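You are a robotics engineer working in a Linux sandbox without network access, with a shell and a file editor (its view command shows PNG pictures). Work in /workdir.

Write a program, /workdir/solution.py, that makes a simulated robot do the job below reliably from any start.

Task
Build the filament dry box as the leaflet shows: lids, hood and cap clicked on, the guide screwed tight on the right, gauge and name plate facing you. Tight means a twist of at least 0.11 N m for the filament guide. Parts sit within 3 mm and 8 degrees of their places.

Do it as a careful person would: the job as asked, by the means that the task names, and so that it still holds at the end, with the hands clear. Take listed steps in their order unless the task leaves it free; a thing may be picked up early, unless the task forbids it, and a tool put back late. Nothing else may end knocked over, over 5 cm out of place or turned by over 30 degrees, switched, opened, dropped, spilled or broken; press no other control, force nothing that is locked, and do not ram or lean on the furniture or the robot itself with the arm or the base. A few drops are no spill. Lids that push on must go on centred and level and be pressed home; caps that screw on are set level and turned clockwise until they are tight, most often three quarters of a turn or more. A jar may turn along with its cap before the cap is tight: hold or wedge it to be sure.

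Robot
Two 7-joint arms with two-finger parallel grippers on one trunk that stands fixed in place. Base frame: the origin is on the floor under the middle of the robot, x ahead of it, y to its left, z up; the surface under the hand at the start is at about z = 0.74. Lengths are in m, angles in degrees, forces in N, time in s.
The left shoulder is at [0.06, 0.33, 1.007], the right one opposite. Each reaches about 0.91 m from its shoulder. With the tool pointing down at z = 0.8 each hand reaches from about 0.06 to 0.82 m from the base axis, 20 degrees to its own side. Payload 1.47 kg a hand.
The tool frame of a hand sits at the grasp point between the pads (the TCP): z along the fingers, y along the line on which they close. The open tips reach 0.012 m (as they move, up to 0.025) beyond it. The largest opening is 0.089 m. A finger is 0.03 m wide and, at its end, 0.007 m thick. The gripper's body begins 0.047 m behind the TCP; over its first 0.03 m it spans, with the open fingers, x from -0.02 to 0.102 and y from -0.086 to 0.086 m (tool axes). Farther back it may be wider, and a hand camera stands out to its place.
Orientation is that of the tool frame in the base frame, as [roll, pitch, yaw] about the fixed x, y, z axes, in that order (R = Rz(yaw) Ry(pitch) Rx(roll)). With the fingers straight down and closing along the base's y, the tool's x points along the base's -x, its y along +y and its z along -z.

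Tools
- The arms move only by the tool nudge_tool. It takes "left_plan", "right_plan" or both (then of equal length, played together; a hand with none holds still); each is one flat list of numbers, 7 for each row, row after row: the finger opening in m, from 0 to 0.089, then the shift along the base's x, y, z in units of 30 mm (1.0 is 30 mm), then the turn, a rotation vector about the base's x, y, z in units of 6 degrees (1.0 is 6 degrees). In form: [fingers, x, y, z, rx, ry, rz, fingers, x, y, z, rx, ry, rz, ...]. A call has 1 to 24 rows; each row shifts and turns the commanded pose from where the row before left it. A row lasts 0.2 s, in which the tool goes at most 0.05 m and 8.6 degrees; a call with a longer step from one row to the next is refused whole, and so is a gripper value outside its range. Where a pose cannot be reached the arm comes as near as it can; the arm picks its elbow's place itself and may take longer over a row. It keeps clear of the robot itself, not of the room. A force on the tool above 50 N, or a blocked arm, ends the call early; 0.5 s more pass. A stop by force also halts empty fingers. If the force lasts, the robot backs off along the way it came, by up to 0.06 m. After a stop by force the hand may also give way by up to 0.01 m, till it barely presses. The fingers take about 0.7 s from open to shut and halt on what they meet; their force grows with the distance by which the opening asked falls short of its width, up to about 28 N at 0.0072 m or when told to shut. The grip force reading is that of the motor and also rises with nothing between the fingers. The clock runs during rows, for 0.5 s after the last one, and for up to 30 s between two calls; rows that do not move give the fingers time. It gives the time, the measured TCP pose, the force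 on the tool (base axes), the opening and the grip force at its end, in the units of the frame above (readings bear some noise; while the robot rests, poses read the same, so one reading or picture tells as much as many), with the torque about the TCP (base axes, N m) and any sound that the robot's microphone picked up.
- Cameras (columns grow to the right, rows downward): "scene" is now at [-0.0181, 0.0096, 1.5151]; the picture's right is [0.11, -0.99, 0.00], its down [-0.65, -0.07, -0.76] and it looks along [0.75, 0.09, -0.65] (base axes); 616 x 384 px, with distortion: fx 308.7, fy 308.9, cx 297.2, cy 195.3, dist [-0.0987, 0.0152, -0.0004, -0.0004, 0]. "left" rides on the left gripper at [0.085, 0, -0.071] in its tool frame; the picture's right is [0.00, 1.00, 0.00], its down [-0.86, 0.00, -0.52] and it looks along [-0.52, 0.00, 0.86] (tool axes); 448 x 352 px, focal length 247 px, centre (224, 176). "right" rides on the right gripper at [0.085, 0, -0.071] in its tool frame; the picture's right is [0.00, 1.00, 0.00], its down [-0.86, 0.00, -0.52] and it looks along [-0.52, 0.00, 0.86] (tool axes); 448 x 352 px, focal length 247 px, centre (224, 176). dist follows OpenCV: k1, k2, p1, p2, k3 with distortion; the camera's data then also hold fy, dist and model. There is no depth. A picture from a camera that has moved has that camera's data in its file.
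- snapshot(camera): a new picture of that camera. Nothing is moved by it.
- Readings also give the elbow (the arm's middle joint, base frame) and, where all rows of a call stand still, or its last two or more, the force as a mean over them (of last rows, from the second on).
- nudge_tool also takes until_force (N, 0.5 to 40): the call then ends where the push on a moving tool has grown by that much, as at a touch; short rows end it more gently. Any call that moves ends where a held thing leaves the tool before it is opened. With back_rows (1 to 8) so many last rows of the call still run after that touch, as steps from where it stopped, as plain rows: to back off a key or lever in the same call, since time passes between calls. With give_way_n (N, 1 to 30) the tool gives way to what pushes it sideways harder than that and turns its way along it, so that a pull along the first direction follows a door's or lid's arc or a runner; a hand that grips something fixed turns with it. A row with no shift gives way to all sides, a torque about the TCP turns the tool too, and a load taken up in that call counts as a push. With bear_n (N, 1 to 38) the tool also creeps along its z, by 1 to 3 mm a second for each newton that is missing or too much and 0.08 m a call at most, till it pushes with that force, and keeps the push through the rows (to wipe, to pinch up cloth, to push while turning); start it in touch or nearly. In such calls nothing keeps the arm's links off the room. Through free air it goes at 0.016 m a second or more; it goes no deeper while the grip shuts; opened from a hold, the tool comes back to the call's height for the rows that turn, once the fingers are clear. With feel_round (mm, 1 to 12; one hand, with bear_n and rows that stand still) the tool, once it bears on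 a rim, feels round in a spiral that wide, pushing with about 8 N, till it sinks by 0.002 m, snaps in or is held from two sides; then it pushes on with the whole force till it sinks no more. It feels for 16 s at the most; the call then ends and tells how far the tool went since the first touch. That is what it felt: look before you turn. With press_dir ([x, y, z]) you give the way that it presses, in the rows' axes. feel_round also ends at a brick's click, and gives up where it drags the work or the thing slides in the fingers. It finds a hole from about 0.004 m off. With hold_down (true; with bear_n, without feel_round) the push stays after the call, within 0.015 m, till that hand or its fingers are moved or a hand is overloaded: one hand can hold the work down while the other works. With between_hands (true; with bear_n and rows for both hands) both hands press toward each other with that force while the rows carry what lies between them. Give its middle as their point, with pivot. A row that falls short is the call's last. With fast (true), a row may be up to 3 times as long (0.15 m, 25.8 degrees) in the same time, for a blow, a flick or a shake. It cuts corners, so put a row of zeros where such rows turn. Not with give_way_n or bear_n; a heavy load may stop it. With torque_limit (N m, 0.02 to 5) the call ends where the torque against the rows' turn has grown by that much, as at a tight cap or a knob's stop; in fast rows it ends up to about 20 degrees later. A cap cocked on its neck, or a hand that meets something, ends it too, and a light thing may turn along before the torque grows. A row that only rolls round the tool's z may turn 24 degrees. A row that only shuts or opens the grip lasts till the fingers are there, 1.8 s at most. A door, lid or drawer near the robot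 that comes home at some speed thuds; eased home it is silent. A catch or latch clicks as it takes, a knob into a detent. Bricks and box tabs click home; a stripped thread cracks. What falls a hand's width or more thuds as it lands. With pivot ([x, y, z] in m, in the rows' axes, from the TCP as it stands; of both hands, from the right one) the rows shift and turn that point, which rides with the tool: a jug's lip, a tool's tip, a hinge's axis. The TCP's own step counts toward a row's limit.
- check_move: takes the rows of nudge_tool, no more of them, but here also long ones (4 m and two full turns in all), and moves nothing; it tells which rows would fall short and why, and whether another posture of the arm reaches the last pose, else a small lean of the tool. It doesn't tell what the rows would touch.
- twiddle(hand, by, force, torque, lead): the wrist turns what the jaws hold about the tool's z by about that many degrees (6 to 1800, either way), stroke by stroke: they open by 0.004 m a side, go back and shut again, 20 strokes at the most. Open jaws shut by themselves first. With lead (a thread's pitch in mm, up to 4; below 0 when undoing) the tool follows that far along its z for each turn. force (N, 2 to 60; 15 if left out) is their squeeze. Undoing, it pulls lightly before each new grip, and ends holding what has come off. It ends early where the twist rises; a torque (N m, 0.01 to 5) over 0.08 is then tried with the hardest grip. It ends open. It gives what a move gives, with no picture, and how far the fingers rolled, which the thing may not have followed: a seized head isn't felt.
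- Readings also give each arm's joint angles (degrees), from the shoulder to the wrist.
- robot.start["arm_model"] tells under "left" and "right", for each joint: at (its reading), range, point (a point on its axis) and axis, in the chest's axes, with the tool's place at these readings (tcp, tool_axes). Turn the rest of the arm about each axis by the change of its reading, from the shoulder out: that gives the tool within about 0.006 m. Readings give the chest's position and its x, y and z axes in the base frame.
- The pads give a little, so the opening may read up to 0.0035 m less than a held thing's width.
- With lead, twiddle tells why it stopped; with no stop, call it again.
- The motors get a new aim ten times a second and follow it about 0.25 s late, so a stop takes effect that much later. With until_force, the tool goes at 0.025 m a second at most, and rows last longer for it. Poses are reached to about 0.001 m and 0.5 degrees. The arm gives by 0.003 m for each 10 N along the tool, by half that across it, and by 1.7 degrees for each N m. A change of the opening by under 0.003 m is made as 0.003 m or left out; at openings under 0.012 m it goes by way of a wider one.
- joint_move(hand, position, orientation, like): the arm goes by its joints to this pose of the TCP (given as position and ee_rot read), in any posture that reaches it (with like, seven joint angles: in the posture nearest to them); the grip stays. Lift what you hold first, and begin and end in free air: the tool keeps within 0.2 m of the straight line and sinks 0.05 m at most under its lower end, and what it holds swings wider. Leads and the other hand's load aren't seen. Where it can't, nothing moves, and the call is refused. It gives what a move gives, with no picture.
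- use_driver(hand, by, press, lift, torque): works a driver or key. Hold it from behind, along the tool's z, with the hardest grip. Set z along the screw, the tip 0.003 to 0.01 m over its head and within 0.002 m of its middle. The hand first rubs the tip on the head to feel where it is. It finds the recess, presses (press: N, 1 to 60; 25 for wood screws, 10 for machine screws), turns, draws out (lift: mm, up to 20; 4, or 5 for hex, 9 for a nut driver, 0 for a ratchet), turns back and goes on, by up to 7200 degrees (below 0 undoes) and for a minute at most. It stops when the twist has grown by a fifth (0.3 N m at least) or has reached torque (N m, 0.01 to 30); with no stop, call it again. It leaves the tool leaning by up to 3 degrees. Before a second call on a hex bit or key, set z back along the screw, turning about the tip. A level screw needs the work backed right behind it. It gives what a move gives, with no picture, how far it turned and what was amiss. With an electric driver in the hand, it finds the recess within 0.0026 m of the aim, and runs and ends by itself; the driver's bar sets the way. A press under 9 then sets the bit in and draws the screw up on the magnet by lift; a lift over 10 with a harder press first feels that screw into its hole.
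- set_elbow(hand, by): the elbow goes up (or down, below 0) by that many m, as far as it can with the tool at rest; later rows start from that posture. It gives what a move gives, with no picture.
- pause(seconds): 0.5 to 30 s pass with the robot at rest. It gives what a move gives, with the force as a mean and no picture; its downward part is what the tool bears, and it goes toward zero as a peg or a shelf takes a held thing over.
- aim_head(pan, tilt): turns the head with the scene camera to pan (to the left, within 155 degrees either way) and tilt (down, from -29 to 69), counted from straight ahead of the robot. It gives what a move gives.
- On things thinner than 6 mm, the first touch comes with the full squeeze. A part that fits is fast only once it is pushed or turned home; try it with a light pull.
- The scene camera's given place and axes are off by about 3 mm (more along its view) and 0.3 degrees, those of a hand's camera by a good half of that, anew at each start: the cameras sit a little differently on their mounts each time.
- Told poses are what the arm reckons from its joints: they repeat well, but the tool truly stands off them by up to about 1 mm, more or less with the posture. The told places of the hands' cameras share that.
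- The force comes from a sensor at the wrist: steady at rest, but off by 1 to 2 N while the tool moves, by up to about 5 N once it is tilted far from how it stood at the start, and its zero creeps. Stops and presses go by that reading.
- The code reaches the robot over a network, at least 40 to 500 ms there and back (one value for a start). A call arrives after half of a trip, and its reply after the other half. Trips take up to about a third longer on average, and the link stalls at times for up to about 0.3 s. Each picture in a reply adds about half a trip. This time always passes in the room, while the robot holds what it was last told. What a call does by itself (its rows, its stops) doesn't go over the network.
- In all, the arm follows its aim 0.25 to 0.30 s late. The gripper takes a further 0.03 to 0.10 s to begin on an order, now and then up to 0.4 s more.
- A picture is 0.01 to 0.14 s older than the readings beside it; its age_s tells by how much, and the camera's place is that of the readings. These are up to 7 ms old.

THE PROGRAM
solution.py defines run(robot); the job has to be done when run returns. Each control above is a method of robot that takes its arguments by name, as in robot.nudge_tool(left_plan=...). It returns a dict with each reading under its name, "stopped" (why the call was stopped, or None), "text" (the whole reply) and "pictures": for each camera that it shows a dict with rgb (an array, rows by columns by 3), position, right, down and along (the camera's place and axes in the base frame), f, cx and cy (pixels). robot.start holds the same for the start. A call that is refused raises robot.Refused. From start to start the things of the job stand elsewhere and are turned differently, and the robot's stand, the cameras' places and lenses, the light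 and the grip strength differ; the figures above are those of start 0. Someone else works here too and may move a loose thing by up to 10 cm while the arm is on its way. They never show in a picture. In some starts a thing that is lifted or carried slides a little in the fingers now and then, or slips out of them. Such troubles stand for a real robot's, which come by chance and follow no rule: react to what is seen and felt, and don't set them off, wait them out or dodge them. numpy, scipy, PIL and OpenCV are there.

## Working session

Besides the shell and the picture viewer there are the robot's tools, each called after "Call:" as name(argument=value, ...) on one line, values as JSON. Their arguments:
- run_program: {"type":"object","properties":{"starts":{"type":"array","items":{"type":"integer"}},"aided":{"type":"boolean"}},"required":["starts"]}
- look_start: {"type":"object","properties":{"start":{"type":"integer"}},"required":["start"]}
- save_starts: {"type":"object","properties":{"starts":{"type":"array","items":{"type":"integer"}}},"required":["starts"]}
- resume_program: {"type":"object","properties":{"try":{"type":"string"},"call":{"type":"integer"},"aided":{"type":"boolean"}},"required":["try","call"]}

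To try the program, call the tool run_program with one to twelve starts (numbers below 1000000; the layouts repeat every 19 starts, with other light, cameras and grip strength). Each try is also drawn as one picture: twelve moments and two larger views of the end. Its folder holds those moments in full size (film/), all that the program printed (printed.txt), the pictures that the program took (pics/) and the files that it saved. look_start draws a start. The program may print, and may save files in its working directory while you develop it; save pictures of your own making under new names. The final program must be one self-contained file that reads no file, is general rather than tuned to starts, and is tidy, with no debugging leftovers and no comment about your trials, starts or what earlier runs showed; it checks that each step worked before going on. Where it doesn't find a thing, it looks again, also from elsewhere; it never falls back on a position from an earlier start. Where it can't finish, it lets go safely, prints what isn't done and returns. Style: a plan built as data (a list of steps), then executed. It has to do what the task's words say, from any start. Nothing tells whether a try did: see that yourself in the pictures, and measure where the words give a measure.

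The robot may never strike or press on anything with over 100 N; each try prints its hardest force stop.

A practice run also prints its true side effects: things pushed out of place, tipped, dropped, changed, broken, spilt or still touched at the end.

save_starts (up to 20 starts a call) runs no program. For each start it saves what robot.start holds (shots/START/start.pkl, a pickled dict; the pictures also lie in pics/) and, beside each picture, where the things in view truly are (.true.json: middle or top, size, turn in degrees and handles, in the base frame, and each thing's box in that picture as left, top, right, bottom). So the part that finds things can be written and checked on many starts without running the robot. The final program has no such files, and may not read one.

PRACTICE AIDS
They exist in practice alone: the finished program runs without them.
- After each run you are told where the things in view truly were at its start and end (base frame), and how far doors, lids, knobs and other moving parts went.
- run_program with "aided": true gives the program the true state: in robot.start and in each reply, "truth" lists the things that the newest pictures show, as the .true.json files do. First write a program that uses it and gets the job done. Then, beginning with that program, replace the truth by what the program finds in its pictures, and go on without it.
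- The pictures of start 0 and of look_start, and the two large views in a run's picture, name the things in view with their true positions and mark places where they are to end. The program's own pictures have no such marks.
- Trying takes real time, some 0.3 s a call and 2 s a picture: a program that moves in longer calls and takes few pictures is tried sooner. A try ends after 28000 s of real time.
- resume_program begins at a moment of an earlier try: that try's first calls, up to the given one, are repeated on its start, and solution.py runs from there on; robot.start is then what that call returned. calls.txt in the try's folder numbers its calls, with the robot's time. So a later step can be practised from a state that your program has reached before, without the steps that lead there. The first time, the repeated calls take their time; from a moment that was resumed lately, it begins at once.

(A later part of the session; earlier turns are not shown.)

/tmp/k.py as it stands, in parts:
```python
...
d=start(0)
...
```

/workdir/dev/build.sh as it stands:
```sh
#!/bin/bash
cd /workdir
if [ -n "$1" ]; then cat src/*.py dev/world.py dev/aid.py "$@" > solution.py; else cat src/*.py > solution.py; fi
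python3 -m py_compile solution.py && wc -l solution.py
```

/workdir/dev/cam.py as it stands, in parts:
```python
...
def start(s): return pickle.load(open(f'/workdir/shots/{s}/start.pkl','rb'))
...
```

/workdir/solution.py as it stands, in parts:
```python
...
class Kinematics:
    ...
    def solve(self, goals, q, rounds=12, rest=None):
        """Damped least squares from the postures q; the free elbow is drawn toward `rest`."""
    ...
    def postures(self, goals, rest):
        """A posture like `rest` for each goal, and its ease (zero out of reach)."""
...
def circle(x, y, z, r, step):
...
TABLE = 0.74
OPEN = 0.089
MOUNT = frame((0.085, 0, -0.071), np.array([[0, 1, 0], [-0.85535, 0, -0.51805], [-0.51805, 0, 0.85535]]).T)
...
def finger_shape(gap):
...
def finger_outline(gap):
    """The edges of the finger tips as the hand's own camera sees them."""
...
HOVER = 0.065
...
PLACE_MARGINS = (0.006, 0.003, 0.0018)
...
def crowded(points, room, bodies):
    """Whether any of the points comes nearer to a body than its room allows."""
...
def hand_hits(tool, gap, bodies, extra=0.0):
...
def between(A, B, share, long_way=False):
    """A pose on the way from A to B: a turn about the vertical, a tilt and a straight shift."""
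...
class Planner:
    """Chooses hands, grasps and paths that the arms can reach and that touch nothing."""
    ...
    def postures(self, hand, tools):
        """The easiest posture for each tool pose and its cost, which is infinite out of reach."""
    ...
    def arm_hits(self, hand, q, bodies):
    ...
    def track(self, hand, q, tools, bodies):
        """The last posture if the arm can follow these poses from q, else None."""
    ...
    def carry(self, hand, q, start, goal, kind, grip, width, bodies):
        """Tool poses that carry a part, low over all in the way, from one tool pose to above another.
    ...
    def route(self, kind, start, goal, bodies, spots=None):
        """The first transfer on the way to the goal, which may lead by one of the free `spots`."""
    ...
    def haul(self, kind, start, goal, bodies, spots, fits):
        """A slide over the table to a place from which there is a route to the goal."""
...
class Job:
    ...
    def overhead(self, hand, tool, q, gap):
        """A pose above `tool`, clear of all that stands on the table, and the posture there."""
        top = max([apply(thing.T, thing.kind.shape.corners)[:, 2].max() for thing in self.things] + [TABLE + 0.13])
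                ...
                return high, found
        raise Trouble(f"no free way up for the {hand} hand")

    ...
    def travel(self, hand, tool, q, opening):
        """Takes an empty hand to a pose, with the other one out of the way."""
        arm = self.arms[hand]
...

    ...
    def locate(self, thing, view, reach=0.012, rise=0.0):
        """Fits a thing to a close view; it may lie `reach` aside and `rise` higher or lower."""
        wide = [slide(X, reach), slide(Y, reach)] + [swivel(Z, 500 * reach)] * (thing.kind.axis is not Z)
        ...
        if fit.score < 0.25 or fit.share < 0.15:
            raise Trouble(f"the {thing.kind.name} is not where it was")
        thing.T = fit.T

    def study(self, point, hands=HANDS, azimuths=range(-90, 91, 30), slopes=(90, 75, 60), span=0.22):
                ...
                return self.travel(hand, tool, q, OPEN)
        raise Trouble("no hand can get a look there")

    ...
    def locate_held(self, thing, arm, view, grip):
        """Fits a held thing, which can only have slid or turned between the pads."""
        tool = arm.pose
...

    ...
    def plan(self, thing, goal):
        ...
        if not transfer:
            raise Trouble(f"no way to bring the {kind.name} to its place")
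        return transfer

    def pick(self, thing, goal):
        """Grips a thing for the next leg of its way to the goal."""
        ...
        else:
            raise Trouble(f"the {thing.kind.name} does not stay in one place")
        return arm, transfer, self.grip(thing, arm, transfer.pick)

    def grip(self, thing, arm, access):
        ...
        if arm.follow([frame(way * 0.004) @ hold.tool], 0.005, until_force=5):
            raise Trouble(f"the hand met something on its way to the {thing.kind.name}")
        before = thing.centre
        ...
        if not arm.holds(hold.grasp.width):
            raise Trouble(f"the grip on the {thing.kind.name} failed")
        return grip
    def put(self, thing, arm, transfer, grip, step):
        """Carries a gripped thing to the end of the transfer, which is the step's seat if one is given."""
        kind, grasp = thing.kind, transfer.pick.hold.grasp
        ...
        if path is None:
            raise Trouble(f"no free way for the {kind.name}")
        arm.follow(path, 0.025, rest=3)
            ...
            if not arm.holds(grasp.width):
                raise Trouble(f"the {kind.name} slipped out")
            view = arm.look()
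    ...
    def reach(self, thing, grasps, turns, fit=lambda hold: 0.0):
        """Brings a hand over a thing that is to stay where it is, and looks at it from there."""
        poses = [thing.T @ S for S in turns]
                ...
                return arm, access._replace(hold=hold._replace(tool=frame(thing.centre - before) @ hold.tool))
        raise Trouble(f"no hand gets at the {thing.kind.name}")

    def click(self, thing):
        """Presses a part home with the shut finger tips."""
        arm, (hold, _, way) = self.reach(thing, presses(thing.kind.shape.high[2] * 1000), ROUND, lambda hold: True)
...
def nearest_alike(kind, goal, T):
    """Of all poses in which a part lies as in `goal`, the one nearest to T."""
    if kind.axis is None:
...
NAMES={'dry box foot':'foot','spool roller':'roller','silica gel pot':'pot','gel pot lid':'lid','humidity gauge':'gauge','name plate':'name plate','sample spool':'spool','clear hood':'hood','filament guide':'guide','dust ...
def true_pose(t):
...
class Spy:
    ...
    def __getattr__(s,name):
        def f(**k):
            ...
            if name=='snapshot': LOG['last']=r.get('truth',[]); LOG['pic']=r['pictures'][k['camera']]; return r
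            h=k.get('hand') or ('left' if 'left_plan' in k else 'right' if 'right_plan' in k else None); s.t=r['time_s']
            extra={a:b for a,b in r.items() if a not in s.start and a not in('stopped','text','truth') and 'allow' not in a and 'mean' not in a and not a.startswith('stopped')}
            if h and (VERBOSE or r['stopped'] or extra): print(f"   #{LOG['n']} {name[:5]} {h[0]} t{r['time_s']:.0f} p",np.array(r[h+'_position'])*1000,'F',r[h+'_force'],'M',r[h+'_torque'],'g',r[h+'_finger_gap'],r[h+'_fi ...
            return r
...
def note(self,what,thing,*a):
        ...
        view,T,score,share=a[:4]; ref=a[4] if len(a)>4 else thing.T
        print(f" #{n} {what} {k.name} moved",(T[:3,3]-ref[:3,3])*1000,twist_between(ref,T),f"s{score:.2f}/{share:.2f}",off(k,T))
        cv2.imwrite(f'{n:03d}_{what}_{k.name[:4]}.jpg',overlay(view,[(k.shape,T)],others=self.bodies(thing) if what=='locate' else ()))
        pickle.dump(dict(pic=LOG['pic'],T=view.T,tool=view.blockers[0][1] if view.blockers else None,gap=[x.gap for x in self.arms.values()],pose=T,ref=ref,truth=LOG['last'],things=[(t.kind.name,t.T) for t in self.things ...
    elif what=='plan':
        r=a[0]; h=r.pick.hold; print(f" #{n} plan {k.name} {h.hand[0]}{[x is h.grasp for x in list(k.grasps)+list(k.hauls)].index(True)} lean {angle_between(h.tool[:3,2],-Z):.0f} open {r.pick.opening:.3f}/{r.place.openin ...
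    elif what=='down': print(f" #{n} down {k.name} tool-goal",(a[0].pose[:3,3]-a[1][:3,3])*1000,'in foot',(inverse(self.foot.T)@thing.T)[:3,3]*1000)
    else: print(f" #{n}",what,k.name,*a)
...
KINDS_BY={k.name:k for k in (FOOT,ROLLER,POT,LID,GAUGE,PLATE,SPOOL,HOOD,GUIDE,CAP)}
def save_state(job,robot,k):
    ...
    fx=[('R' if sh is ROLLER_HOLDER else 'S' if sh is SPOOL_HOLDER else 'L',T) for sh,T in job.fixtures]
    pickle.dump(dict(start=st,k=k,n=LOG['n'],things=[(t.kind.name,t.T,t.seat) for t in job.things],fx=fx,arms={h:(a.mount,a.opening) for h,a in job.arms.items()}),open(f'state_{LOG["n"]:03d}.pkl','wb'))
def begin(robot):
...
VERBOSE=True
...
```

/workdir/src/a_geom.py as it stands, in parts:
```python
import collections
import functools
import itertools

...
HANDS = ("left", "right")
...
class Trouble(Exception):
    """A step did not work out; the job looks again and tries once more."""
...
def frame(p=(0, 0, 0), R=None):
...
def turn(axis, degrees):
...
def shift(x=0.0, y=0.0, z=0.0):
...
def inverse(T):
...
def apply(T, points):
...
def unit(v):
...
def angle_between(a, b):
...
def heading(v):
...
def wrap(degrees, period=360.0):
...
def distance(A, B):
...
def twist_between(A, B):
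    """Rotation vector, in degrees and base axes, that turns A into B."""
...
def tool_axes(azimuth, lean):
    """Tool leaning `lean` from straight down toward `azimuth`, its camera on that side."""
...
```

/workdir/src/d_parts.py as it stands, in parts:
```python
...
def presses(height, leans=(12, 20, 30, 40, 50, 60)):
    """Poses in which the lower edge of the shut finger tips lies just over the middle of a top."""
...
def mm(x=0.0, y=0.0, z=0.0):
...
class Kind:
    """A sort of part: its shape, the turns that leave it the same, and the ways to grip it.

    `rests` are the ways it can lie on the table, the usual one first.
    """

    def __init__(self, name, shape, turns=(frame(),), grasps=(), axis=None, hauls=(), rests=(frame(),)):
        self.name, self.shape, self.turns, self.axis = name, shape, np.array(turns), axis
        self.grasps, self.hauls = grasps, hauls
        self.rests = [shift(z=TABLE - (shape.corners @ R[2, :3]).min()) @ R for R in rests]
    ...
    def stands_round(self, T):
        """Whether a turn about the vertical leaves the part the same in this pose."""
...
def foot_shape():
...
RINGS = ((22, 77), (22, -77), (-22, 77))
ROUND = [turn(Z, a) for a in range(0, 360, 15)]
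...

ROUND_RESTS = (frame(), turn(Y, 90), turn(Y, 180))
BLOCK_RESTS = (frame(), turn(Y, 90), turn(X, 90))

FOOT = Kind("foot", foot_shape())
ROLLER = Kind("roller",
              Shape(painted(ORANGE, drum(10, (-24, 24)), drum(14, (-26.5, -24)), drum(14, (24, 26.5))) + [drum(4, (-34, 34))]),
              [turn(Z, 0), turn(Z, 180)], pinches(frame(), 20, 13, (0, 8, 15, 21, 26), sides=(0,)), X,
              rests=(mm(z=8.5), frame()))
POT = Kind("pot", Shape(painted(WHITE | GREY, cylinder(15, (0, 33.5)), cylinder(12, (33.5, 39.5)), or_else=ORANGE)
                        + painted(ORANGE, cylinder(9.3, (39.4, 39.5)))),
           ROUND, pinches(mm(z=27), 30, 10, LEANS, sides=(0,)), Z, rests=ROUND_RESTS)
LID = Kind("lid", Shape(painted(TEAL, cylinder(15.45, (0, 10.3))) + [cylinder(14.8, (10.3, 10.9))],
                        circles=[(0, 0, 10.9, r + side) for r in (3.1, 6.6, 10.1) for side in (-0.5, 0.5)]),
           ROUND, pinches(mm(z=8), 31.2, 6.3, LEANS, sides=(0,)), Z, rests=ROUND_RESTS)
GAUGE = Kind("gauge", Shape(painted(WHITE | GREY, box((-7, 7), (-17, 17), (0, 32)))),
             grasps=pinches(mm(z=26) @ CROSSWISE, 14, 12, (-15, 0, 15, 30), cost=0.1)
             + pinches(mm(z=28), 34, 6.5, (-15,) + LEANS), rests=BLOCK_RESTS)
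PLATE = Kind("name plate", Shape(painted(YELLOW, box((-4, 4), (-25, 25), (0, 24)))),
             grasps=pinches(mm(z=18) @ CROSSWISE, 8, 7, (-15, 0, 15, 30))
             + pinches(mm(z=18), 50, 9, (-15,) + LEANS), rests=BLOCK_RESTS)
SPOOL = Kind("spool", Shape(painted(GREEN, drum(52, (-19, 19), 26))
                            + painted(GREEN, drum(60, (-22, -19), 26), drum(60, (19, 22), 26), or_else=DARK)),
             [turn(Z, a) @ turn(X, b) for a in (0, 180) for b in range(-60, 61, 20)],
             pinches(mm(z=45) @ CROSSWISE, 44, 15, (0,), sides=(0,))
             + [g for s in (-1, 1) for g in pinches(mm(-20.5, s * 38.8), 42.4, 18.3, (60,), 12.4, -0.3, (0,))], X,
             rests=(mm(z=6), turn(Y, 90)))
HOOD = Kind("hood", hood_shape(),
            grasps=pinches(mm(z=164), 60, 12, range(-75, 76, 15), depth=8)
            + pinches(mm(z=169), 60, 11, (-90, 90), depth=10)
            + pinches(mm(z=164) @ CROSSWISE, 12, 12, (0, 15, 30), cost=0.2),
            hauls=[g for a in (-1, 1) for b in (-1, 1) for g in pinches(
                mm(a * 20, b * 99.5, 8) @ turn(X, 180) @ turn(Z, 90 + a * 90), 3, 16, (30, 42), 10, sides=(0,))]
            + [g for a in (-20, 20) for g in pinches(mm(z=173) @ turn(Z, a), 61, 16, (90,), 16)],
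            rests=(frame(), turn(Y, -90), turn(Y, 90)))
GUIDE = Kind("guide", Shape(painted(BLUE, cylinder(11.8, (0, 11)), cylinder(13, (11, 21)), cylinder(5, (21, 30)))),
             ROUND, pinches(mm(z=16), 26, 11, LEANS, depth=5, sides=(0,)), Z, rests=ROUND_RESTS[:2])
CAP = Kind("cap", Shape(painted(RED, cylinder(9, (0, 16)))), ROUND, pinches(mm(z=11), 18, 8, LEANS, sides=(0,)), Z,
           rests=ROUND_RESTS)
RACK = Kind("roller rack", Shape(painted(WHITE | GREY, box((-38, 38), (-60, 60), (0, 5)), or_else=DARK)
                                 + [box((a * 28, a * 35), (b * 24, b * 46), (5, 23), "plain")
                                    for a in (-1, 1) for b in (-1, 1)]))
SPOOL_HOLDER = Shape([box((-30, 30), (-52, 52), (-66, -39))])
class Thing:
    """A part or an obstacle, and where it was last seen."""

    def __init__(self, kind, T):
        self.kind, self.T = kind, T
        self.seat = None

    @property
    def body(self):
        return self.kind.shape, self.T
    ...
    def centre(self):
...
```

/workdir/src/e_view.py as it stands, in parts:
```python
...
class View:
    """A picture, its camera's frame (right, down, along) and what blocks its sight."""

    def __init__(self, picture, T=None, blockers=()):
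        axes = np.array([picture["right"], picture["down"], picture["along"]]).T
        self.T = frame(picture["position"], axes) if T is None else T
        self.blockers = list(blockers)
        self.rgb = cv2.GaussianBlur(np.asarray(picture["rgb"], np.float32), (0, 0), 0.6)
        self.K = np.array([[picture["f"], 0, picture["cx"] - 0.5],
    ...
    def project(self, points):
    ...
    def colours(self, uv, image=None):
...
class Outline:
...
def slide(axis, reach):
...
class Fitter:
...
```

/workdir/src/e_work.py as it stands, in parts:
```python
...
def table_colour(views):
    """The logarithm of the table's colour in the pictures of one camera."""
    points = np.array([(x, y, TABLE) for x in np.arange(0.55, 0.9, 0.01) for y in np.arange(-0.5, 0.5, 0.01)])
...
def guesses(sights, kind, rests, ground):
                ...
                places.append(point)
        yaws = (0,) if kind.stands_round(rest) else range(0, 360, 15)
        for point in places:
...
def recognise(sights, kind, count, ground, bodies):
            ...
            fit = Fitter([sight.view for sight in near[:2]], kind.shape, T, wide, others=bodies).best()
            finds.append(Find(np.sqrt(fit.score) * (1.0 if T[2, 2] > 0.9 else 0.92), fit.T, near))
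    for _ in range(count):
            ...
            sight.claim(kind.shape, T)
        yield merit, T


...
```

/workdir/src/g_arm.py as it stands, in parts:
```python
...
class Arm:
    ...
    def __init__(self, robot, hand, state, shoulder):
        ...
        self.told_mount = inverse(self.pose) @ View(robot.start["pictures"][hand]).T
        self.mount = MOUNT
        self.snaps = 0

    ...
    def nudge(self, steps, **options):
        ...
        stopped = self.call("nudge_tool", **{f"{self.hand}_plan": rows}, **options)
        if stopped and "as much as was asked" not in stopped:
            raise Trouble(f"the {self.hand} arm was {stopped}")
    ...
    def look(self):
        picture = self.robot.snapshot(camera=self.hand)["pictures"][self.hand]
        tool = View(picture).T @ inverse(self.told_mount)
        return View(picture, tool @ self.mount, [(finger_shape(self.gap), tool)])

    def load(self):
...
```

```bash
cd /workdir && python3 - <<'E'
s=open('src/d_parts.py').read()
s=s.replace('''    `rests` are the ways it can lie on the table, the usual one first.
''','''    `rests` are the ways it can lie on the table, and `yaws` the headings that a search tells apart.
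''')
s=s.replace('''hauls=(), rests=(frame(),)):''','''hauls=(), rests=(frame(),),
                 yaws=range(0, 180, 15)):''').replace("self.grasps, self.hauls = grasps, hauls","self.grasps, self.hauls, self.yaws = grasps, hauls, yaws")
s=s.replace('Kind("foot", foot_shape())','Kind("foot", foot_shape(), yaws=range(-75, 91, 15))')
s=s.replace("ROUND_RESTS = (frame(), turn(Y, 90), turn(Y, 180))","ROUND_RESTS = (frame(), turn(Y, 90))")
s=s.replace("rests=(frame(), turn(Y, -90), turn(Y, 90)))","rests=(frame(), turn(Y, -90), turn(Y, 90)), yaws=range(0, 360, 15))")
s=s.replace("sides=(0,)), Z, rests=ROUND_RESTS)\nLID","sides=(0,)), Z, rests=ROUND_RESTS, yaws=range(0, 360, 15))\nLID")
s=s.replace("rests=ROUND_RESTS[:2])","rests=ROUND_RESTS,\n             yaws=range(0, 360, 15))")
s=s.replace("        self.seat = None\n","        self.seat, self.fast, self.faced = None, False, False\n")
s=s.replace('''"""A part or an obstacle, and where it was last seen."""''','''"""A part and where it was last seen; once built in, its seat and whether it has been made fast."""''')
open('src/d_parts.py','w').write(s)
s=open('src/e_work.py').read()
s=s.replace("else range(0, 360, 15)","else kind.yaws").replace("(1.0 if T[2, 2] > 0.9 else 0.92)","(1.0 if T[2, 2] > 0.9 else 0.85)")
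s=s.replace("        yield merit, T\n","        yield merit, T\n")
open('src/e_work.py','w').write(s)
s=open('src/e_view.py').read()
s=s.replace('''    @property
    def eye(self):''','''    def moved(self, T, blockers=()):
        view = copy.copy(self)
        view.T, view.blockers = T, list(blockers)
        return view

    @property
    def eye(self):''')
s=s.replace('''    def __init__(self, picture, T=None, blockers=()):
        axes = np.array([picture["right"], picture["down"], picture["along"]]).T
        self.T = frame(picture["position"], axes) if T is None else T
        self.blockers = list(blockers)
''','''    def __init__(self, picture):
        self.T = frame(picture["position"], np.array([picture["right"], picture["down"], picture["along"]]).T)
        self.blockers = []
''')
open('src/e_view.py','w').write(s)
s=open('src/a_geom.py').read()
s=s.replace("import collections\n","import collections\nimport copy\n")
open('src/a_geom.py','w').write(s)
s=open('src/g_arm.py').read()
s=s.replace('''        picture = self.robot.snapshot(camera=self.hand)["pictures"][self.hand]
        tool = View(picture).T @ inverse(self.told_mount)
        return View(picture, tool @ self.mount, [(finger_shape(self.gap), tool)])
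''','''        view = View(self.robot.snapshot(camera=self.hand)["pictures"][self.hand])
        tool = view.T @ inverse(self.told_mount)
        return view.moved(tool @ self.mount, [(finger_shape(self.gap), tool)])

    def calibrate(self, views):
        """Finds where the camera sits from the finger tips in its views, and gives those views corrected."""
        fit = Fitter([view.moved(MOUNT) for view in views], finger_outline(self.gap), frame(),
                     [slide(axis, 0.005) for axis in MOUNT[:3, :3].T]).best()
        before, self.mount, self.table = self.mount, inverse(fit.T) @ MOUNT, table_colour(views)
        return [view.moved(view.T @ inverse(before) @ self.mount, view.blockers) for view in views]
''').replace("        self.mount = MOUNT\n","        self.mount, self.table = MOUNT, None\n")
open('src/g_arm.py','w').write(s)
E
cat > src/j_job.py <<'E'


# ---------------------------------------------------------------- getting about and looking

INVENTORY = ((FOOT, 1), (SPOOL, 1), (HOOD, 1), (ROLLER, 2), (RACK, 1), (POT, 3), (LID, 3), (GUIDE, 1), (CAP, 1),
             (PLATE, 1), (GAUGE, 1))
LOOKOUTS = ((0.58, 0.52), (0.76, 0.42), (0.76, 0.15), (0.50, 0.31), (0.53, 0.08))


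class Bench:
    """What stands on the table, and the hands that go about over it and look at it."""

    def __init__(self, robot):
        self.robot, self.planner = robot, Planner(robot.start)
        state = dict(robot.start)
        self.arms = {hand: Arm(robot, hand, state, self.planner.arms[hand].shoulder) for hand in HANDS}
        self.things, self.fixtures, self.ground, self.surveys = [], [], None, 0

    def note(self, *what):
        pass

    @property
    def foot(self):
        return self.things[0]

    def bodies(self, but=None):
        return self.fixtures + [thing.body for thing in self.things if thing is not but]

    def overhead(self, hand, tool, q, gap):
        """A pose above `tool`, clear of all that stands on the table, and the posture there."""
        top = max([apply(thing.T, thing.kind.shape.corners)[:, 2].max() for thing in self.things] + [TABLE + 0.13])
        rise = max(0.0, top + 0.11 - tool[2, 3])
        inward = unit((self.planner.arms[hand].shoulder - tool[:3, 3]) * [1, 1, 0])
        for pull in np.arange(0, 0.3, 0.03):
            high = frame(inward * pull + Z * rise) @ tool
            path = [between(tool, high, share) for share in np.linspace(0.125, 1, 8)]
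            found = self.planner.track(hand, q, path, self.bodies())
            if found is not None and not any(hand_hits(T, gap, self.bodies()) for T in path):
                return high, found
        raise Trouble(f"no free way up for the {hand} hand")

    def rise(self, arm):
        high, _ = self.overhead(arm.hand, arm.pose, arm.q, arm.gap)
        if distance(high, arm.pose) > 0.005:
            arm.follow([high], 0.04, rest=0)

    def park(self, arm):
        pose = shift(0.38, 0.5 * self.planner.arms[arm.hand].side, 1.07) @ tool_axes(0, 10)
        if distance(arm.pose, pose) > 0.02:
            self.rise(arm)
            arm.jump(pose, self.planner.postures(arm.hand, pose[None])[0][0])

    def travel(self, hand, tool, q, opening):
        """Takes an empty hand to a pose, with the other one out of the way."""
        arm = self.arms[hand]
        for other in self.arms.values():
            if other is not arm:
                self.park(other)
        q = self.planner.arms[hand].solve(tool[None], q[None])[0][0]
        path = [between(arm.pose, tool, share) for share in np.linspace(0.1, 1, 10)]
        found = self.planner.track(hand, arm.q, path, self.bodies()) if distance(arm.pose, tool) < 0.3 else None
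        if (found is None or np.abs(found - q).max() > 30
                or any(hand_hits(T, gap, self.bodies(), 0.015) for T in path for gap in (arm.gap, opening))):
            high, q = self.overhead(hand, tool, q, opening)
            self.rise(arm)
            arm.jump(high, q)
        arm.opening = opening
        arm.follow([tool], 0.035, rest=3)
        return arm

    def study(self, point, sights=(-Z,), hands=HANDS, span=0.2):
        """Takes a hand to where its camera looks at a point along about one of the lines of sight."""
        aim = MOUNT @ turn(X, 10) @ shift(z=span)
        tools = [frame(point - apply(R, aim[:3, 3])) @ R
                 for R in itertools.starmap(tool_axes, itertools.product(range(-120, 121, 15), range(-24, 91, 12)))]
        misses = np.array([min(angle_between((T @ aim)[:3, 2], sight) for sight in sights) for T in tools])
        tools, misses = np.array(tools)[misses < 25], misses[misses < 25]
        options = [(cost + miss / 15 + distance(self.arms[hand].pose, tool), hand, tool, q) for hand in hands
                   for tool, miss, q, cost in zip(tools, misses, *self.planner.postures(hand, tools)) if np.isfinite(cost)]
        for _, hand, tool, q in sorted(options, key=lambda option: option[0]):
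            eye = (tool @ MOUNT)[:3, 3]
            if not (hand_hits(tool, OPEN, self.bodies(), 0.015) or self.planner.arm_hits(hand, q, self.bodies())
                    or any(shape.hides(T, eye, [point + 0.2 * (eye - point)], 0.005)[0] for shape, T in self.bodies())):
                return self.travel(hand, tool, q, OPEN)
        raise Trouble("no hand can get a look there")

    def survey(self):
        """Looks over the whole table, each time from somewhat different places, and finds all that is not built in."""
        aside, sights = (0.0, 0.04, -0.03)[self.surveys % 3], []
        self.surveys += 1
        for hand, arm in self.arms.items():
            tools = np.array([shift(x + abs(aside) - 0.036, (y + aside) * self.planner.arms[hand].side, 1.04)
                              @ tool_axes(0, 31) for x, y in LOOKOUTS])
            views = [self.travel(hand, tool, q, OPEN).look()
                     for tool, q, cost in zip(tools, *self.planner.postures(hand, tools)) if np.isfinite(cost)]
            views = arm.calibrate(views) if arm.table is None else views
            sights += [Patches(view, arm.table) for view in views]
        self.park(arm)
        scene = View(self.robot.snapshot(camera="scene")["pictures"]["scene"])
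        self.take_stock(sights + [Patches(scene, table_colour([scene]))])

    def take_stock(self, sights):
        self.ground, self.fixtures = Ground(sights), []
        self.things = [thing for thing in self.things if thing.seat is not None]
        for thing, sight in itertools.product(self.things, sights):
            sight.claim(*thing.body)
        for kind, count in INVENTORY:
            if self.things:
                self.ground.shut_out_furniture(sights)
            count -= sum(thing.kind is kind for thing in self.things)
            for merit, T in recognise(sights, kind, count, self.ground, self.bodies()) if count else ():
                self.things.append(Thing(kind, T))
                self.note("found", self.things[-1], merit)
            if not self.things:
                raise Trouble("the foot is nowhere to be seen")
        self.foot.seat = (0, 0, 0)
        self.fixtures = [(SPOOL_HOLDER, thing.T) for thing in self.things
                         if thing.kind is SPOOL and thing.seat is None and thing.T[2, 2] > 0.9]
        self.ground.add_clutter(sights, self.bodies())
        self.fixtures.append((self.ground, frame()))

    def locate(self, thing, arm, view, reach=0.012, rise=0.0):
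        """Fits a thing to a close view; it may lie `reach` aside and `rise` higher or lower."""
        wide = [slide(X, reach), slide(Y, reach)] + [swivel(Z, 700 * reach)] * (not thing.kind.stands_round(thing.T))
        wide, narrow = (wide + [slide(Z, rise)], []) if rise else (wide, [slide(Z, 0.001)])
        fit = Fitter([view], thing.kind.shape, thing.T, wide, narrow, self.bodies(thing)).best()
        self.note("locate", thing, view, *fit, self.resembles(thing, arm, view, fit.T))
        if fit.score < 0.3 or fit.share < 0.15:
            raise Trouble(f"the {thing.kind.name} is not where it was")
        thing.T = fit.T

    def resembles(self, thing, arm, view, T):
        sight = Patches(view, arm.table)
        for other in self.things:
            if other is not thing:
                sight.claim(*other.body)
        return likeness([sight], thing.kind.shape, T)

    def locate_box(self, arm, view):
        """Fits the foot, or what is built high enough to hide it, and moves the whole box along."""
        base = max((thing for thing in self.things if thing.seat is not None and thing.kind in (FOOT, HOOD)),
                   key=lambda thing: thing.seat[2])
        before = base.T
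        self.locate(base, arm, view, 0.005)
        for thing in self.things:
            if thing.seat is not None and thing is not base:
                thing.T = base.T @ inverse(before) @ thing.T

    def locate_held(self, thing, arm, view, grip):
        """Fits a held thing, which can only have slid or turned between the pads."""
        tool = arm.pose
        x, y, z = tool[:3, :3].T
        fit = Fitter([view], thing.kind.shape, tool @ grip, [slide(x, 0.005), slide(z, 0.005), swivel(y, 8)],
                     [slide(y, 0.0006), swivel(x, 1), swivel(z, 1)]).best()
        self.note("held", thing, view, *fit, self.resembles(thing, arm, view, fit.T), tool @ grip)
        thing.T = fit.T
        return inverse(tool) @ fit.T

    def read_face(self, thing):
        """Looks at a broad face of the gauge or the plate, and so tells its front from its back."""
        normal = thing.T[:3, 0]
        arm = self.study(thing.centre, [unit(side * normal - 0.8 * Z) for side in (-1, 1)], span=0.17)
        view = arm.look()
        self.locate(thing, arm, view, 0.008)
        side = np.sign((view.eye - thing.centre) @ normal)
        high = thing.kind.shape.high
        face = np.array([[(side * high[0], side * y, z) for y in np.linspace(-1, 1, 48) * (high[1] - 0.002)]
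                         for z in np.linspace(high[2] - 0.002, 0.002, 32)])
        shades = view.colours(view.project(apply(thing.T, face.reshape(-1, 3))).reshape(32, 48, 2))
        self.note("face", thing, shades, side)
        shades = shades.mean(axis=2)
        marked = np.mean(shades < 0.72 * np.percentile(shades, 80)) > 0.05
        if marked != (side < 0):
            thing.T = thing.T @ turn(Z, 180)
        thing.faced = True


# ---------------------------------------------------------------- handling

class Job(Bench):
    """The actions of the plan."""

    def seated(self, step):
        return next((thing for thing in self.things if thing.seat == step.seat and thing.kind is step.kind), None)

    def seat_of(self, step):
        return self.foot.T @ mm(*step.seat)

    def fits(self, thing, T):
        points = apply(T, thing.kind.points[::5])
        return self.ground.is_open(points).all() and not crowded(points, 0.015, self.bodies(thing))

    def plan(self, thing, goal):
        kind, bodies = thing.kind, self.bodies(thing)
        transfer = self.planner.route(kind, thing.T, goal, bodies)
        if transfer:
            return transfer
        yaws = (0,) if kind.axis is Z else range(0, 360, 30)
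        spots = [shift(x, y, TABLE - kind.shape.low[2]) @ turn(Z, yaw) for x in np.arange(0.45, 0.81, 0.05)
                 for y in np.arange(-0.55, 0.56, 0.05) for yaw in yaws if np.hypot(*thing.centre[:2] - (x, y)) < 0.35]
        spots = [T for T in spots if self.fits(thing, T)]
        transfer = self.planner.route(kind, thing.T, goal, bodies, spots)
        if not transfer and kind.hauls:
            transfer = self.planner.haul(kind, thing.T, goal, bodies, spots, lambda T: self.fits(thing, T))
        if not transfer:
            raise Trouble(f"no way to bring the {kind.name} to its place")
        return transfer

    def approach(self, thing, goal):
        """Brings a hand over a thing for the next leg of its way to the goal."""
        seen_by = None
        for _ in range(5):
            transfer = self.plan(thing, goal)
            hold, _, way = transfer.pick
            arm, hover = self.arms[hold.hand], frame(way * HOVER) @ hold.tool
            self.note("plan", thing, transfer)
            if seen_by is arm and distance(arm.pose, hover) < 0.03 and np.linalg.norm(twist_between(arm.pose, hover)) < 20:
                return arm, transfer
            if thing.kind is HOOD and transfer.goal is goal and seen_by is not arm:
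                self.locate_box(arm, self.study(self.foot.centre, hands=[hold.hand], span=0.26).look())
            seen_by = self.travel(hold.hand, hover, hold.q, OPEN)
            self.locate(thing, arm, arm.look(), rise=0.008 * (thing.kind.axis is X))
        raise Trouble(f"the {thing.kind.name} does not stay in one place")

    def grip(self, thing, arm, access):
        """Comes down on a thing, looks once more and shuts the fingers. Gives its frame in the tool's."""
        hold, arm.opening, way = access
        grip = inverse(hold.tool) @ thing.T
        arm.follow([frame(way * HOVER) @ hold.tool], 0.015, rest=3)
        if arm.follow([frame(way * 0.004) @ hold.tool], 0.005, until_force=5):
            raise Trouble(f"the hand met something on its way to the {thing.kind.name}")
        before = thing.centre
        self.locate(thing, arm, arm.look(), 0.004)
        arm.settle(frame((thing.centre - before) * [1, 1, 0]) @ hold.tool)
        arm.fingers(hold.grasp.width - 0.012)
        if not arm.holds(hold.grasp.width):
            raise Trouble(f"the grip on the {thing.kind.name} failed")
        return grip

    def put(self, thing, arm, transfer, grip, step):
        """Carries a gripped thing to the end of the transfer, which is the step's seat if one is given."""
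        kind, grasp = thing.kind, transfer.pick.hold.grasp
        path = self.planner.carry(arm.hand, arm.q, arm.pose, transfer.place.hold.tool, kind, grip,
                                  grasp.width, self.bodies(thing))
        if path is None:
            raise Trouble(f"no free way for the {kind.name}")
        arm.follow(path, 0.025, rest=3)
        for _ in range(6):
            if not arm.holds(grasp.width):
                raise Trouble(f"the {kind.name} slipped out")
            view = arm.look()
            grip = self.locate_held(thing, arm, view, grip)
            if step and kind is not HOOD:
                self.locate_box(arm, view)
            goal = nearest_alike(kind, self.seat_of(step) if step else transfer.goal, thing.T)
            above = shift(z=thing.T[2, 3] - goal[2, 3]) @ goal
            arm.settle(above @ inverse(grip))
            if distance(above, thing.T) < 0.004 and np.linalg.norm(twist_between(above, thing.T)) < 3:
                left = arm.lower((arm.pose @ grip)[2, 3] - goal[2, 3])
                thing.T = arm.pose @ grip
                self.note("down", thing, arm, goal @ inverse(grip))
                if left < 0.003:
                    return
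                arm.follow([shift(z=0.012) @ arm.pose], 0.006)
        raise Trouble(f"the {kind.name} does not go into its place")

    def let_go(self, arm, access):
        arm.fingers(access.opening)
        arm.follow([frame(access.way * HOVER) @ arm.pose], 0.015)

    def place(self, step):
        """Brings the nearest loose part of the kind to its seat, by way of other places if need be."""
        loose = [thing for thing in self.things if thing.kind is step.kind and thing.seat is None]
        if not loose:
            raise Trouble(f"no {step.kind.name} is to be seen")
        thing = min(loose, key=lambda thing: distance(thing.T, self.seat_of(step)))
        if thing.kind in (GAUGE, PLATE) and not thing.faced:
            self.read_face(thing)
        for _ in range(5):
            goal = self.seat_of(step)
            arm, transfer = self.approach(thing, goal)
            grip = self.grip(thing, arm, transfer.pick)
            if any(transfer.pick.hold.grasp is haul for haul in thing.kind.hauls):
                arm.follow([between(thing.T, transfer.goal, share) @ inverse(grip) for share in np.linspace(0.1, 1, 10)], 0.012)
                thing.T = frame(Z * (thing.T - arm.pose @ grip)[2, 3]) @ arm.pose @ grip
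            else:
                self.put(thing, arm, transfer, grip, step if transfer.goal is goal else None)
            self.let_go(arm, transfer.place)
            if transfer.goal is goal:
                return self.confirm(thing, arm, step)
        raise Trouble(f"the {thing.kind.name} does not get to its place")

    def confirm(self, thing, arm, step):
        """Makes sure that a part sits in its seat."""
        view = arm.look()
        if thing.kind is not HOOD:
            self.locate_box(arm, view)
        thing.T = nearest_alike(thing.kind, self.seat_of(step), thing.T)
        self.locate(thing, arm, view, 0.004, 0.005)
        self.note("result", thing, (inverse(self.foot.T) @ thing.T)[:3, 3] * 1000)
        if distance(thing.T, self.seat_of(step)) > 0.004:
            raise Trouble(f"the {thing.kind.name} does not sit right")
        thing.seat = step.seat

    def reach(self, thing, grasps, fit=lambda hold: True):
        """Brings a hand over a thing that is to stay where it is, and looks at it from there."""
        holds = sum(self.planner.holds(Kind(thing.kind.name, thing.kind.shape), [thing.T @ S for S in ROUND], grasps), [])
        holds.sort(key=lambda hold: hold.cost + np.abs(hold.q - self.arms[hold.hand].q).max() / 100)
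        for hold in holds:
            access = self.planner.access(hold, thing.body, self.bodies(thing), PLACE_MARGINS)
            if access and fit(hold):
                arm = self.travel(hold.hand, frame(access.way * HOVER) @ hold.tool, hold.q, 0.06)
                before = thing.centre
                self.locate(thing, arm, arm.look(), 0.004)
                return arm, access._replace(hold=hold._replace(tool=frame(thing.centre - before) @ hold.tool))
        raise Trouble(f"no hand gets at the {thing.kind.name}")

    def click(self, step):
        """Presses a part home with the shut finger tips."""
        thing = self.seated(step)
        arm, (hold, _, way) = self.reach(thing, presses(thing.kind.shape.high[2] * 1000))
        arm.fingers(0.0)
        arm.follow([frame(way * HOVER) @ hold.tool, frame(way * 0.004) @ hold.tool], 0.012)
        arm.settle(hold.tool)
        snaps = arm.snaps
        arm.press(0.016, 44)
        self.note("pressed", thing, (arm.pose[:3, 3] - hold.tool[:3, 3]) * 1000, arm.snaps - snaps)
        arm.follow([frame(way * HOVER) @ arm.pose], 0.02)
        if arm.snaps == snaps:
            raise Trouble(f"the {thing.kind.name} did not click")
        thing.fast = True

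    def back_off(self):
        """Frees the hands after trouble."""
        for arm in self.arms.values():
            if arm.pose[2, 3] < 1.03:
                arm.fingers(min(OPEN, arm.gap + 0.012))
                arm.follow([frame(-arm.pose[:3, 2] * HOVER) @ arm.pose], 0.01)

    def is_done(self, step):
        thing = self.seated(step)
        return thing is not None and (step.action == "place" or thing.fast)

    def carry_out(self, plan):
        """Works through the plan; after trouble it looks over the table afresh. Gives the steps left undone."""
        for _ in range(PATIENCE):
            try:
                self.survey()
                while todo := [step for step in plan if not self.is_done(step)]:
                    self.note("step", todo[0], self)
                    getattr(self, todo[0].action)(todo[0])
                break
            except Trouble as trouble:
                print(f"{trouble}; looking again")
                self.back_off()
        return [step for step in plan if not self.is_done(step)]


def nearest_alike(kind, goal, T):
    """Of all poses in which a part lies as in `goal`, the one nearest to T."""
    if kind.axis is None:
        return goal
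    now, wanted = T[:3, :3] @ kind.axis, goal[:3, :3] @ kind.axis
    if kind.axis is X and now @ wanted < 0:
        wanted = -wanted
    return frame(goal[:3, 3], (turn(unit(np.cross(now, wanted)), angle_between(now, wanted)) @ T)[:3, :3])
E
cat > src/k_main.py <<'E'


# ---------------------------------------------------------------- the plan

Step = collections.namedtuple("Step", "action kind seat")
PATIENCE = 3

PLAN = [
    *(Step("place", ROLLER, (0, y, 27)) for y in (34, -34)),
    *(Step("place", POT, (x, y, 10)) for x, y in RINGS),
    *(Step(action, LID, (x, y, 44.5)) for x, y in RINGS for action in ("place", "click")),
    Step("place", GAUGE, (-26, -75, 10)),
    Step("place", PLATE, (-65.8, 0, 9.5)),
    Step("place", SPOOL, (0, 0, 87)),
    Step("place", HOOD, (0, 0, 11)),
    Step("click", HOOD, (0, 0, 11)),
    Step("place", GUIDE, (0, -72, 165)),
]


def run(robot):
    for step in Job(robot).carry_out(PLAN):
        print(f"not done: {step.action} the {step.kind.name}")
E
cat > dev/aid.py <<'E'

# ================================================================ development aids
import pickle,time,sys,traceback,base64
np.set_printoptions(precision=1,suppress=True,linewidth=200)
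LOG=dict(n=0,last=[],t=0,all=[]); KINDS_BY={k.name:k for k,_ in INVENTORY}; VERBOSE=True
def bright(im,g=0.6): return (255*(np.clip(im,0,255)/255.)**g).astype(np.uint8)
def overlay(view,items,pad=12,others=(),g=0.6,size=300):
    pts=[view.project(apply(T,o.points)) for o,T in ((Outline(view,shape,T,others),T) for shape,T in items) if len(o.points)]
    uv=np.vstack(pts) if pts else np.array([[0,0],[447,351]])
    a=np.maximum(uv.min(0)-pad,0).astype(int); b=np.minimum(uv.max(0)+pad,view.rgb.shape[1::-1]).astype(int); zoom=size/max(b-a)
    im=cv2.resize(bright(view.rgb[a[1]:b[1],a[0]:b[0],::-1],g),None,fx=zoom,fy=zoom,interpolation=cv2.INTER_CUBIC)
    for u in (uv-a+0.5)*zoom-0.5: cv2.circle(im,(int(u[0]*16),int(u[1]*16)),11,(255,0,255),-1,cv2.LINE_AA,4)
    return im
class Spy:
    def __init__(s,r): s._r=r; s.start=r.start; s.Refused=r.Refused; LOG['last']=r.start.get('truth',[])
    def __getattr__(s,name):
        def f(**k):
            LOG['n']+=1; r=getattr(s._r,name)(**k)
            if name=='snapshot': LOG['last']=r.get('truth',[]); LOG['all']=(LOG['all']+[LOG['last']])[-11:]; return r
            h=k.get('hand') or ('left' if 'left_plan' in k else 'right' if 'right_plan' in k else None); LOG['t']=r['time_s']
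            st=('STOP' if 'as much as was asked' in r['stopped'] else '!!'+r['stopped'][:200]) if r['stopped'] else ''
            if h: LOG['h']=h
            h=LOG.get('h','left')
            print(f"   #{LOG['n']} {name[:5]} {h[0]} t{r['time_s']:.0f} p",np.array(r[h+'_position'])*1000,'F',r[h+'_force'],'M',r[h+'_torque'],'g',r[h+'_finger_gap'],r[h+'_finger_force'],st,'HEARD '+str(r['heard']) if 'heard' in r else '','q',np.round(r[h+'_joint angles']).astype(int))
            return r
        return f
def off(kind,T,truth=None):
    c=[(np.linalg.norm(t['centre']-apply(T,kind.shape.middle)),i,t) for i,t in enumerate(truth or LOG['last']) if NAMES.get(t['name'])==kind.name]
    if not c: return ''
    t=min(c)[2]; K,U=true_pose(t)
    return f"err {(apply(T,kind.shape.middle)-t['centre'])*1000} tilt {t['tilt']}"+('' if kind.axis is Z else f" yaw {wrap(heading(T[:3,1])-heading(U[:3,1]),180 if kind.axis is X or kind is RACK else 360):.1f}")
def pack(v): return dict(rgb=np.clip(np.rint(v.rgb),0,255).astype(np.uint8),T=v.T,K=v.K,dist=v.dist,fingers=[(max(s.T[1,3]-s.half[1] for s in sh.solids[::4])*2,T) for sh,T in v.blockers])
def world(job): return [(t.kind.name,t.T,t.seat,t.fast,t.faced) for t in job.things]
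def note(self,what,thing,*a):
    n=LOG['n']; k=thing.kind
    if what in('locate','held'):
        view,T,score,share,like=a[:5]; ref=a[5] if len(a)>5 else thing.T
        print(f" #{n} {what} {k.name} moved",(T[:3,3]-ref[:3,3])*1000,twist_between(ref,T),f"s{score:.2f}/{share:.2f} L{like:.2f}",off(k,T))
        cv2.imwrite(f'{n:03d}_{what}_{k.name[:4]}.jpg',overlay(view,[(k.shape,T)],others=self.bodies(thing) if what=='locate' else ()))
        if SAVE: pickle.dump(dict(view=pack(view),pose=T,ref=ref,truth=LOG['last'],things=world(self),i=self.things.index(thing),table=self.arms[LOG['h']].table),open(f'{n:03d}_{what}_{k.name[:4]}.pkl','wb'))
    elif what=='plan':
        r=a[0]; h=r.pick.hold; print(f" #{n} plan {k.name} {h.hand[0]}{[x is h.grasp for x in list(k.grasps)+list(k.hauls)].index(True)} lean {angle_between(h.tool[:3,2],-Z):.0f} open {r.pick.opening:.3f}/{r.place.opening:.3f} q",h.q.round().astype(int),'to',r.goal[:3,3]*1000)
    elif what=='down': print(f" #{n} down {k.name} tool-goal",(a[0].pose[:3,3]-a[1][:3,3])*1000,'in foot',(inverse(self.foot.T)@thing.T)[:3,3]*1000)
    elif what=='found': print(f" #{n} found {k.name} m{a[0]:.2f}",thing.centre*1000,f'tilt {angle_between(thing.T[:3,2],Z):.0f}',off(k,thing.T,sum(LOG['all'],[])))
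    elif what=='face': cv2.imwrite(f'{n:03d}_face_{k.name[:4]}.png',np.clip(a[0][...,::-1],0,255).astype(np.uint8)); print(f" #{n} face {k.name}",*a[1:])
    elif what=='step':
        self.arms['left'].load(); print('==',thing.action,k.name,LOG['n'],LOG['t'],f'cpu {time.process_time():.0f}'); save_state(self)
    else: print(f" #{n}",what,k.name,*a)
Bench.note=note; SAVE=True
_stock=Bench.take_stock
def take_stock(self,sights):
    pickle.dump(dict(views=[pack(s.view) for s in sights],tables=[self.arms['left' if s.view.eye[1]>0 else 'right'].table for s in sights[:-1]],truth=sum(LOG['all'],[]),things=world(self)),open(f'survey_{LOG["n"]:03d}.pkl','wb'))
    _stock(self,sights)
Bench.take_stock=take_stock
def save_state(job):
    st={a:b for a,b in job.robot.start.items() if a!='truth'}; st['pictures']={c:{**p,'rgb':p['rgb'][:4,:4]} for c,p in st['pictures'].items()}
    g=job.ground; fx=[T for sh,T in job.fixtures if sh is SPOOL_HOLDER]
    import zlib; open(f'state_{LOG["n"]:03d}.pkl','wb').write(zlib.compress(pickle.dumps(dict(start=st,n=LOG['n'],things=world(job),fx=fx,ground=g.__dict__,surveys=job.surveys,arms={h:(a.mount,a.opening,a.table) for h,a in job.arms.items()}))))
def restore(blob,robot=None):
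    import zlib,types; d=pickle.loads(zlib.decompress(blob)); robot=robot or types.SimpleNamespace(start={}); now=robot.start; robot.start=d['start']; LOG['n']=d['n']
    job=Job(robot); job.arms['left'].state.update(now); job.surveys=d['surveys']
    for n,T,*r in d['things']: t=Thing(KINDS_BY[n],T); t.seat,t.fast,t.faced=r; job.things.append(t)
    job.ground=Ground.__new__(Ground); job.ground.__dict__.update(d['ground']); job.fixtures=[(SPOOL_HOLDER,T) for T in d['fx']]+[(job.ground,frame())]
    for h,(m,o,t) in d['arms'].items(): job.arms[h].mount,job.arms[h].opening,job.arms[h].table=m,o,t
    return job
def main(job):
    left=job.carry_out(PLAN); print('LEFT',[(s.action,s.kind.name) for s in left]); print('LEFT',len(left),file=sys.__stdout__)
def run(robot):
    out=sys.stdout; sys.stdout=open('log.txt','w',buffering=1); robot=Spy(robot)
    try:
        if 'STATE' in globals():
            job=restore(base64.b64decode(STATE),robot)
            if not globals().get('RESURVEY'): job.survey=lambda:job.__dict__.pop('survey')
        else: job=Job(robot)
        main(job)
    except Exception: traceback.print_exc(file=sys.stdout); print(traceback.format_exc()[-300:],file=out)
    finally: sys.stdout=out
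E
echo "" > dev/none.py; dev/build.sh dev/none.py; python3 -c "
exec(open('solution.py').read())"
```

```text
1693 solution.py
```

Call:
run_program(starts=[0,1], aided=true)

```text
start 0: the program ran to its end; ended at 618 s after 359 calls; force stops 0; side effects: none; picture: runs/015_start0/film.png
truly, at the start (base frame, m): spool roller middle [0.478, 0.131, 0.763], turned -95.0 degrees; spool roller middle [0.473, 0.061, 0.763], turned -95.0 degrees; silica gel pot middle [0.621, 0.263, 0.76], turned 141.0 degrees; silica gel pot middle [0.621, 0.355, 0.76], turned 167.0 degrees; silica gel pot middle [0.776, -0.012, 0.76], turned 50.0 degrees; humidity gauge middle [0.479, -0.017, 0.756], turned 158.0 degrees; name plate middle [0.471, -0.158, 0.752], turned 4.0 degrees; sample spool middle [0.73, 0.197, 0.806], turned -74.0 degrees; gel pot lid middle [0.514, 0.253, 0.745], turned -49.0 degrees; gel pot lid middle [0.514, 0.312, 0.745], turned -88.0 degrees; gel pot lid middle [0.484, 0.386, 0.745], turned -168.0 degrees; clear hood middle [0.72, -0.271, 0.789], turned 43.0 degrees; filament guide middle [0.47, -0.269, 0.755], turned -162.0 degrees; dust cap middle [0.521, -0.264, 0.748], turned -90.0 degrees; roller holder middle [0.476, 0.097, 0.751], turned -95.0 degrees; dry box foot middle [0.65, 0.0, 0.756], turned -90.0 degrees
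truly, at the end (base frame, m): spool roller middle [0.66, -0.034, 0.767], turned -90.0 degrees; spool roller middle [0.66, 0.034, 0.767], turned -90.0 degrees; silica gel pot middle [0.682, -0.077, 0.77], turned 112.0 degrees; silica gel pot middle [0.638, 0.077, 0.77], turned 138.0 degrees; silica gel pot middle [0.682, 0.077, 0.77], turned 49.0 degrees; humidity gauge middle [0.633, -0.076, 0.766], turned 90.0 degrees; name plate middle [0.594, 0.0, 0.762], turned -91.0 degrees; sample spool middle [0.66, 0.0, 0.827], turned -90.0 degrees; gel pot lid middle [0.682, 0.077, 0.79], turned -81.0 degrees; gel pot lid middle [0.682, -0.077, 0.79], turned -132.0 degrees; gel pot lid middle [0.638, 0.077, 0.79], turned 162.0 degrees; clear hood middle [0.548, -0.204, 0.826], turned -31.0 degrees; filament guide middle [0.47, -0.269, 0.755], turned -162.0 degrees; dust cap middle [0.521, -0.264, 0.748], turned -90.0 degrees; dry box foot middle [0.65, 0.0, 0.756], turned -90.0 degrees; roller holder middle [0.476, 0.096, 0.751], turned -95.0 degrees
LEFT 3

start 1: the program ran to its end; ended at 650 s after 383 calls; force stops 0; side effects: none; picture: runs/015_start1/film.png
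truly, at the start (base frame, m): spool roller middle [0.669, -0.003, 0.763], turned -87.0 degrees; spool roller middle [0.673, -0.073, 0.763], turned -87.0 degrees; silica gel pot middle [0.609, 0.086, 0.76], turned -112.0 degrees; silica gel pot middle [0.617, 0.255, 0.76], turned -105.0 degrees; silica gel pot middle [0.773, 0.286, 0.76], turned -153.0 degrees; humidity gauge middle [0.634, -0.16, 0.756], turned 59.0 degrees; name plate middle [0.746, -0.262, 0.752], turned 160.0 degrees; sample spool middle [0.768, 0.134, 0.806], turned -110.0 degrees; gel pot lid middle [0.596, 0.031, 0.745], turned 177.0 degrees; gel pot lid middle [0.69, 0.097, 0.745], turned -176.0 degrees; gel pot lid middle [0.62, 0.144, 0.745], turned 84.0 degrees; clear hood middle [0.857, -0.373, 0.826], turned -97.0 degrees; filament guide middle [0.666, -0.244, 0.755], turned 90.0 degrees; dust cap middle [0.647, -0.289, 0.748], turned -105.0 degrees; roller holder middle [0.671, -0.037, 0.751], turned -87.0 degrees; spool holder middle [0.768, 0.134, 0.753], turned -110.0 degrees
truly, at the end (base frame, m): spool roller middle [0.809, -0.135, 0.767], turned -89.0 degrees; spool roller middle [0.808, -0.067, 0.767], turned -89.0 degrees; silica gel pot middle [0.83, -0.023, 0.77], turned -129.0 degrees; silica gel pot middle [0.786, -0.024, 0.77], turned -134.0 degrees; silica gel pot middle [0.831, -0.178, 0.77], turned -134.0 degrees; humidity gauge middle [0.783, -0.176, 0.766], turned -89.0 degrees; name plate middle [0.746, -0.262, 0.752], turned 160.0 degrees; sample spool middle [0.768, 0.134, 0.806], turned -110.0 degrees; gel pot lid middle [0.831, -0.178, 0.79], turned 162.0 degrees; gel pot lid middle [0.83, -0.023, 0.79], turned 169.0 degrees; gel pot lid middle [0.786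, -0.024, 0.79], turned 70.0 degrees; clear hood middle [0.857, -0.373, 0.826], turned -97.0 degrees; filament guide middle [0.666, -0.244, 0.755], turned 90.0 degrees; dust cap middle [0.647, -0.289, 0.748], turned -105.0 degrees
LEFT 5
```

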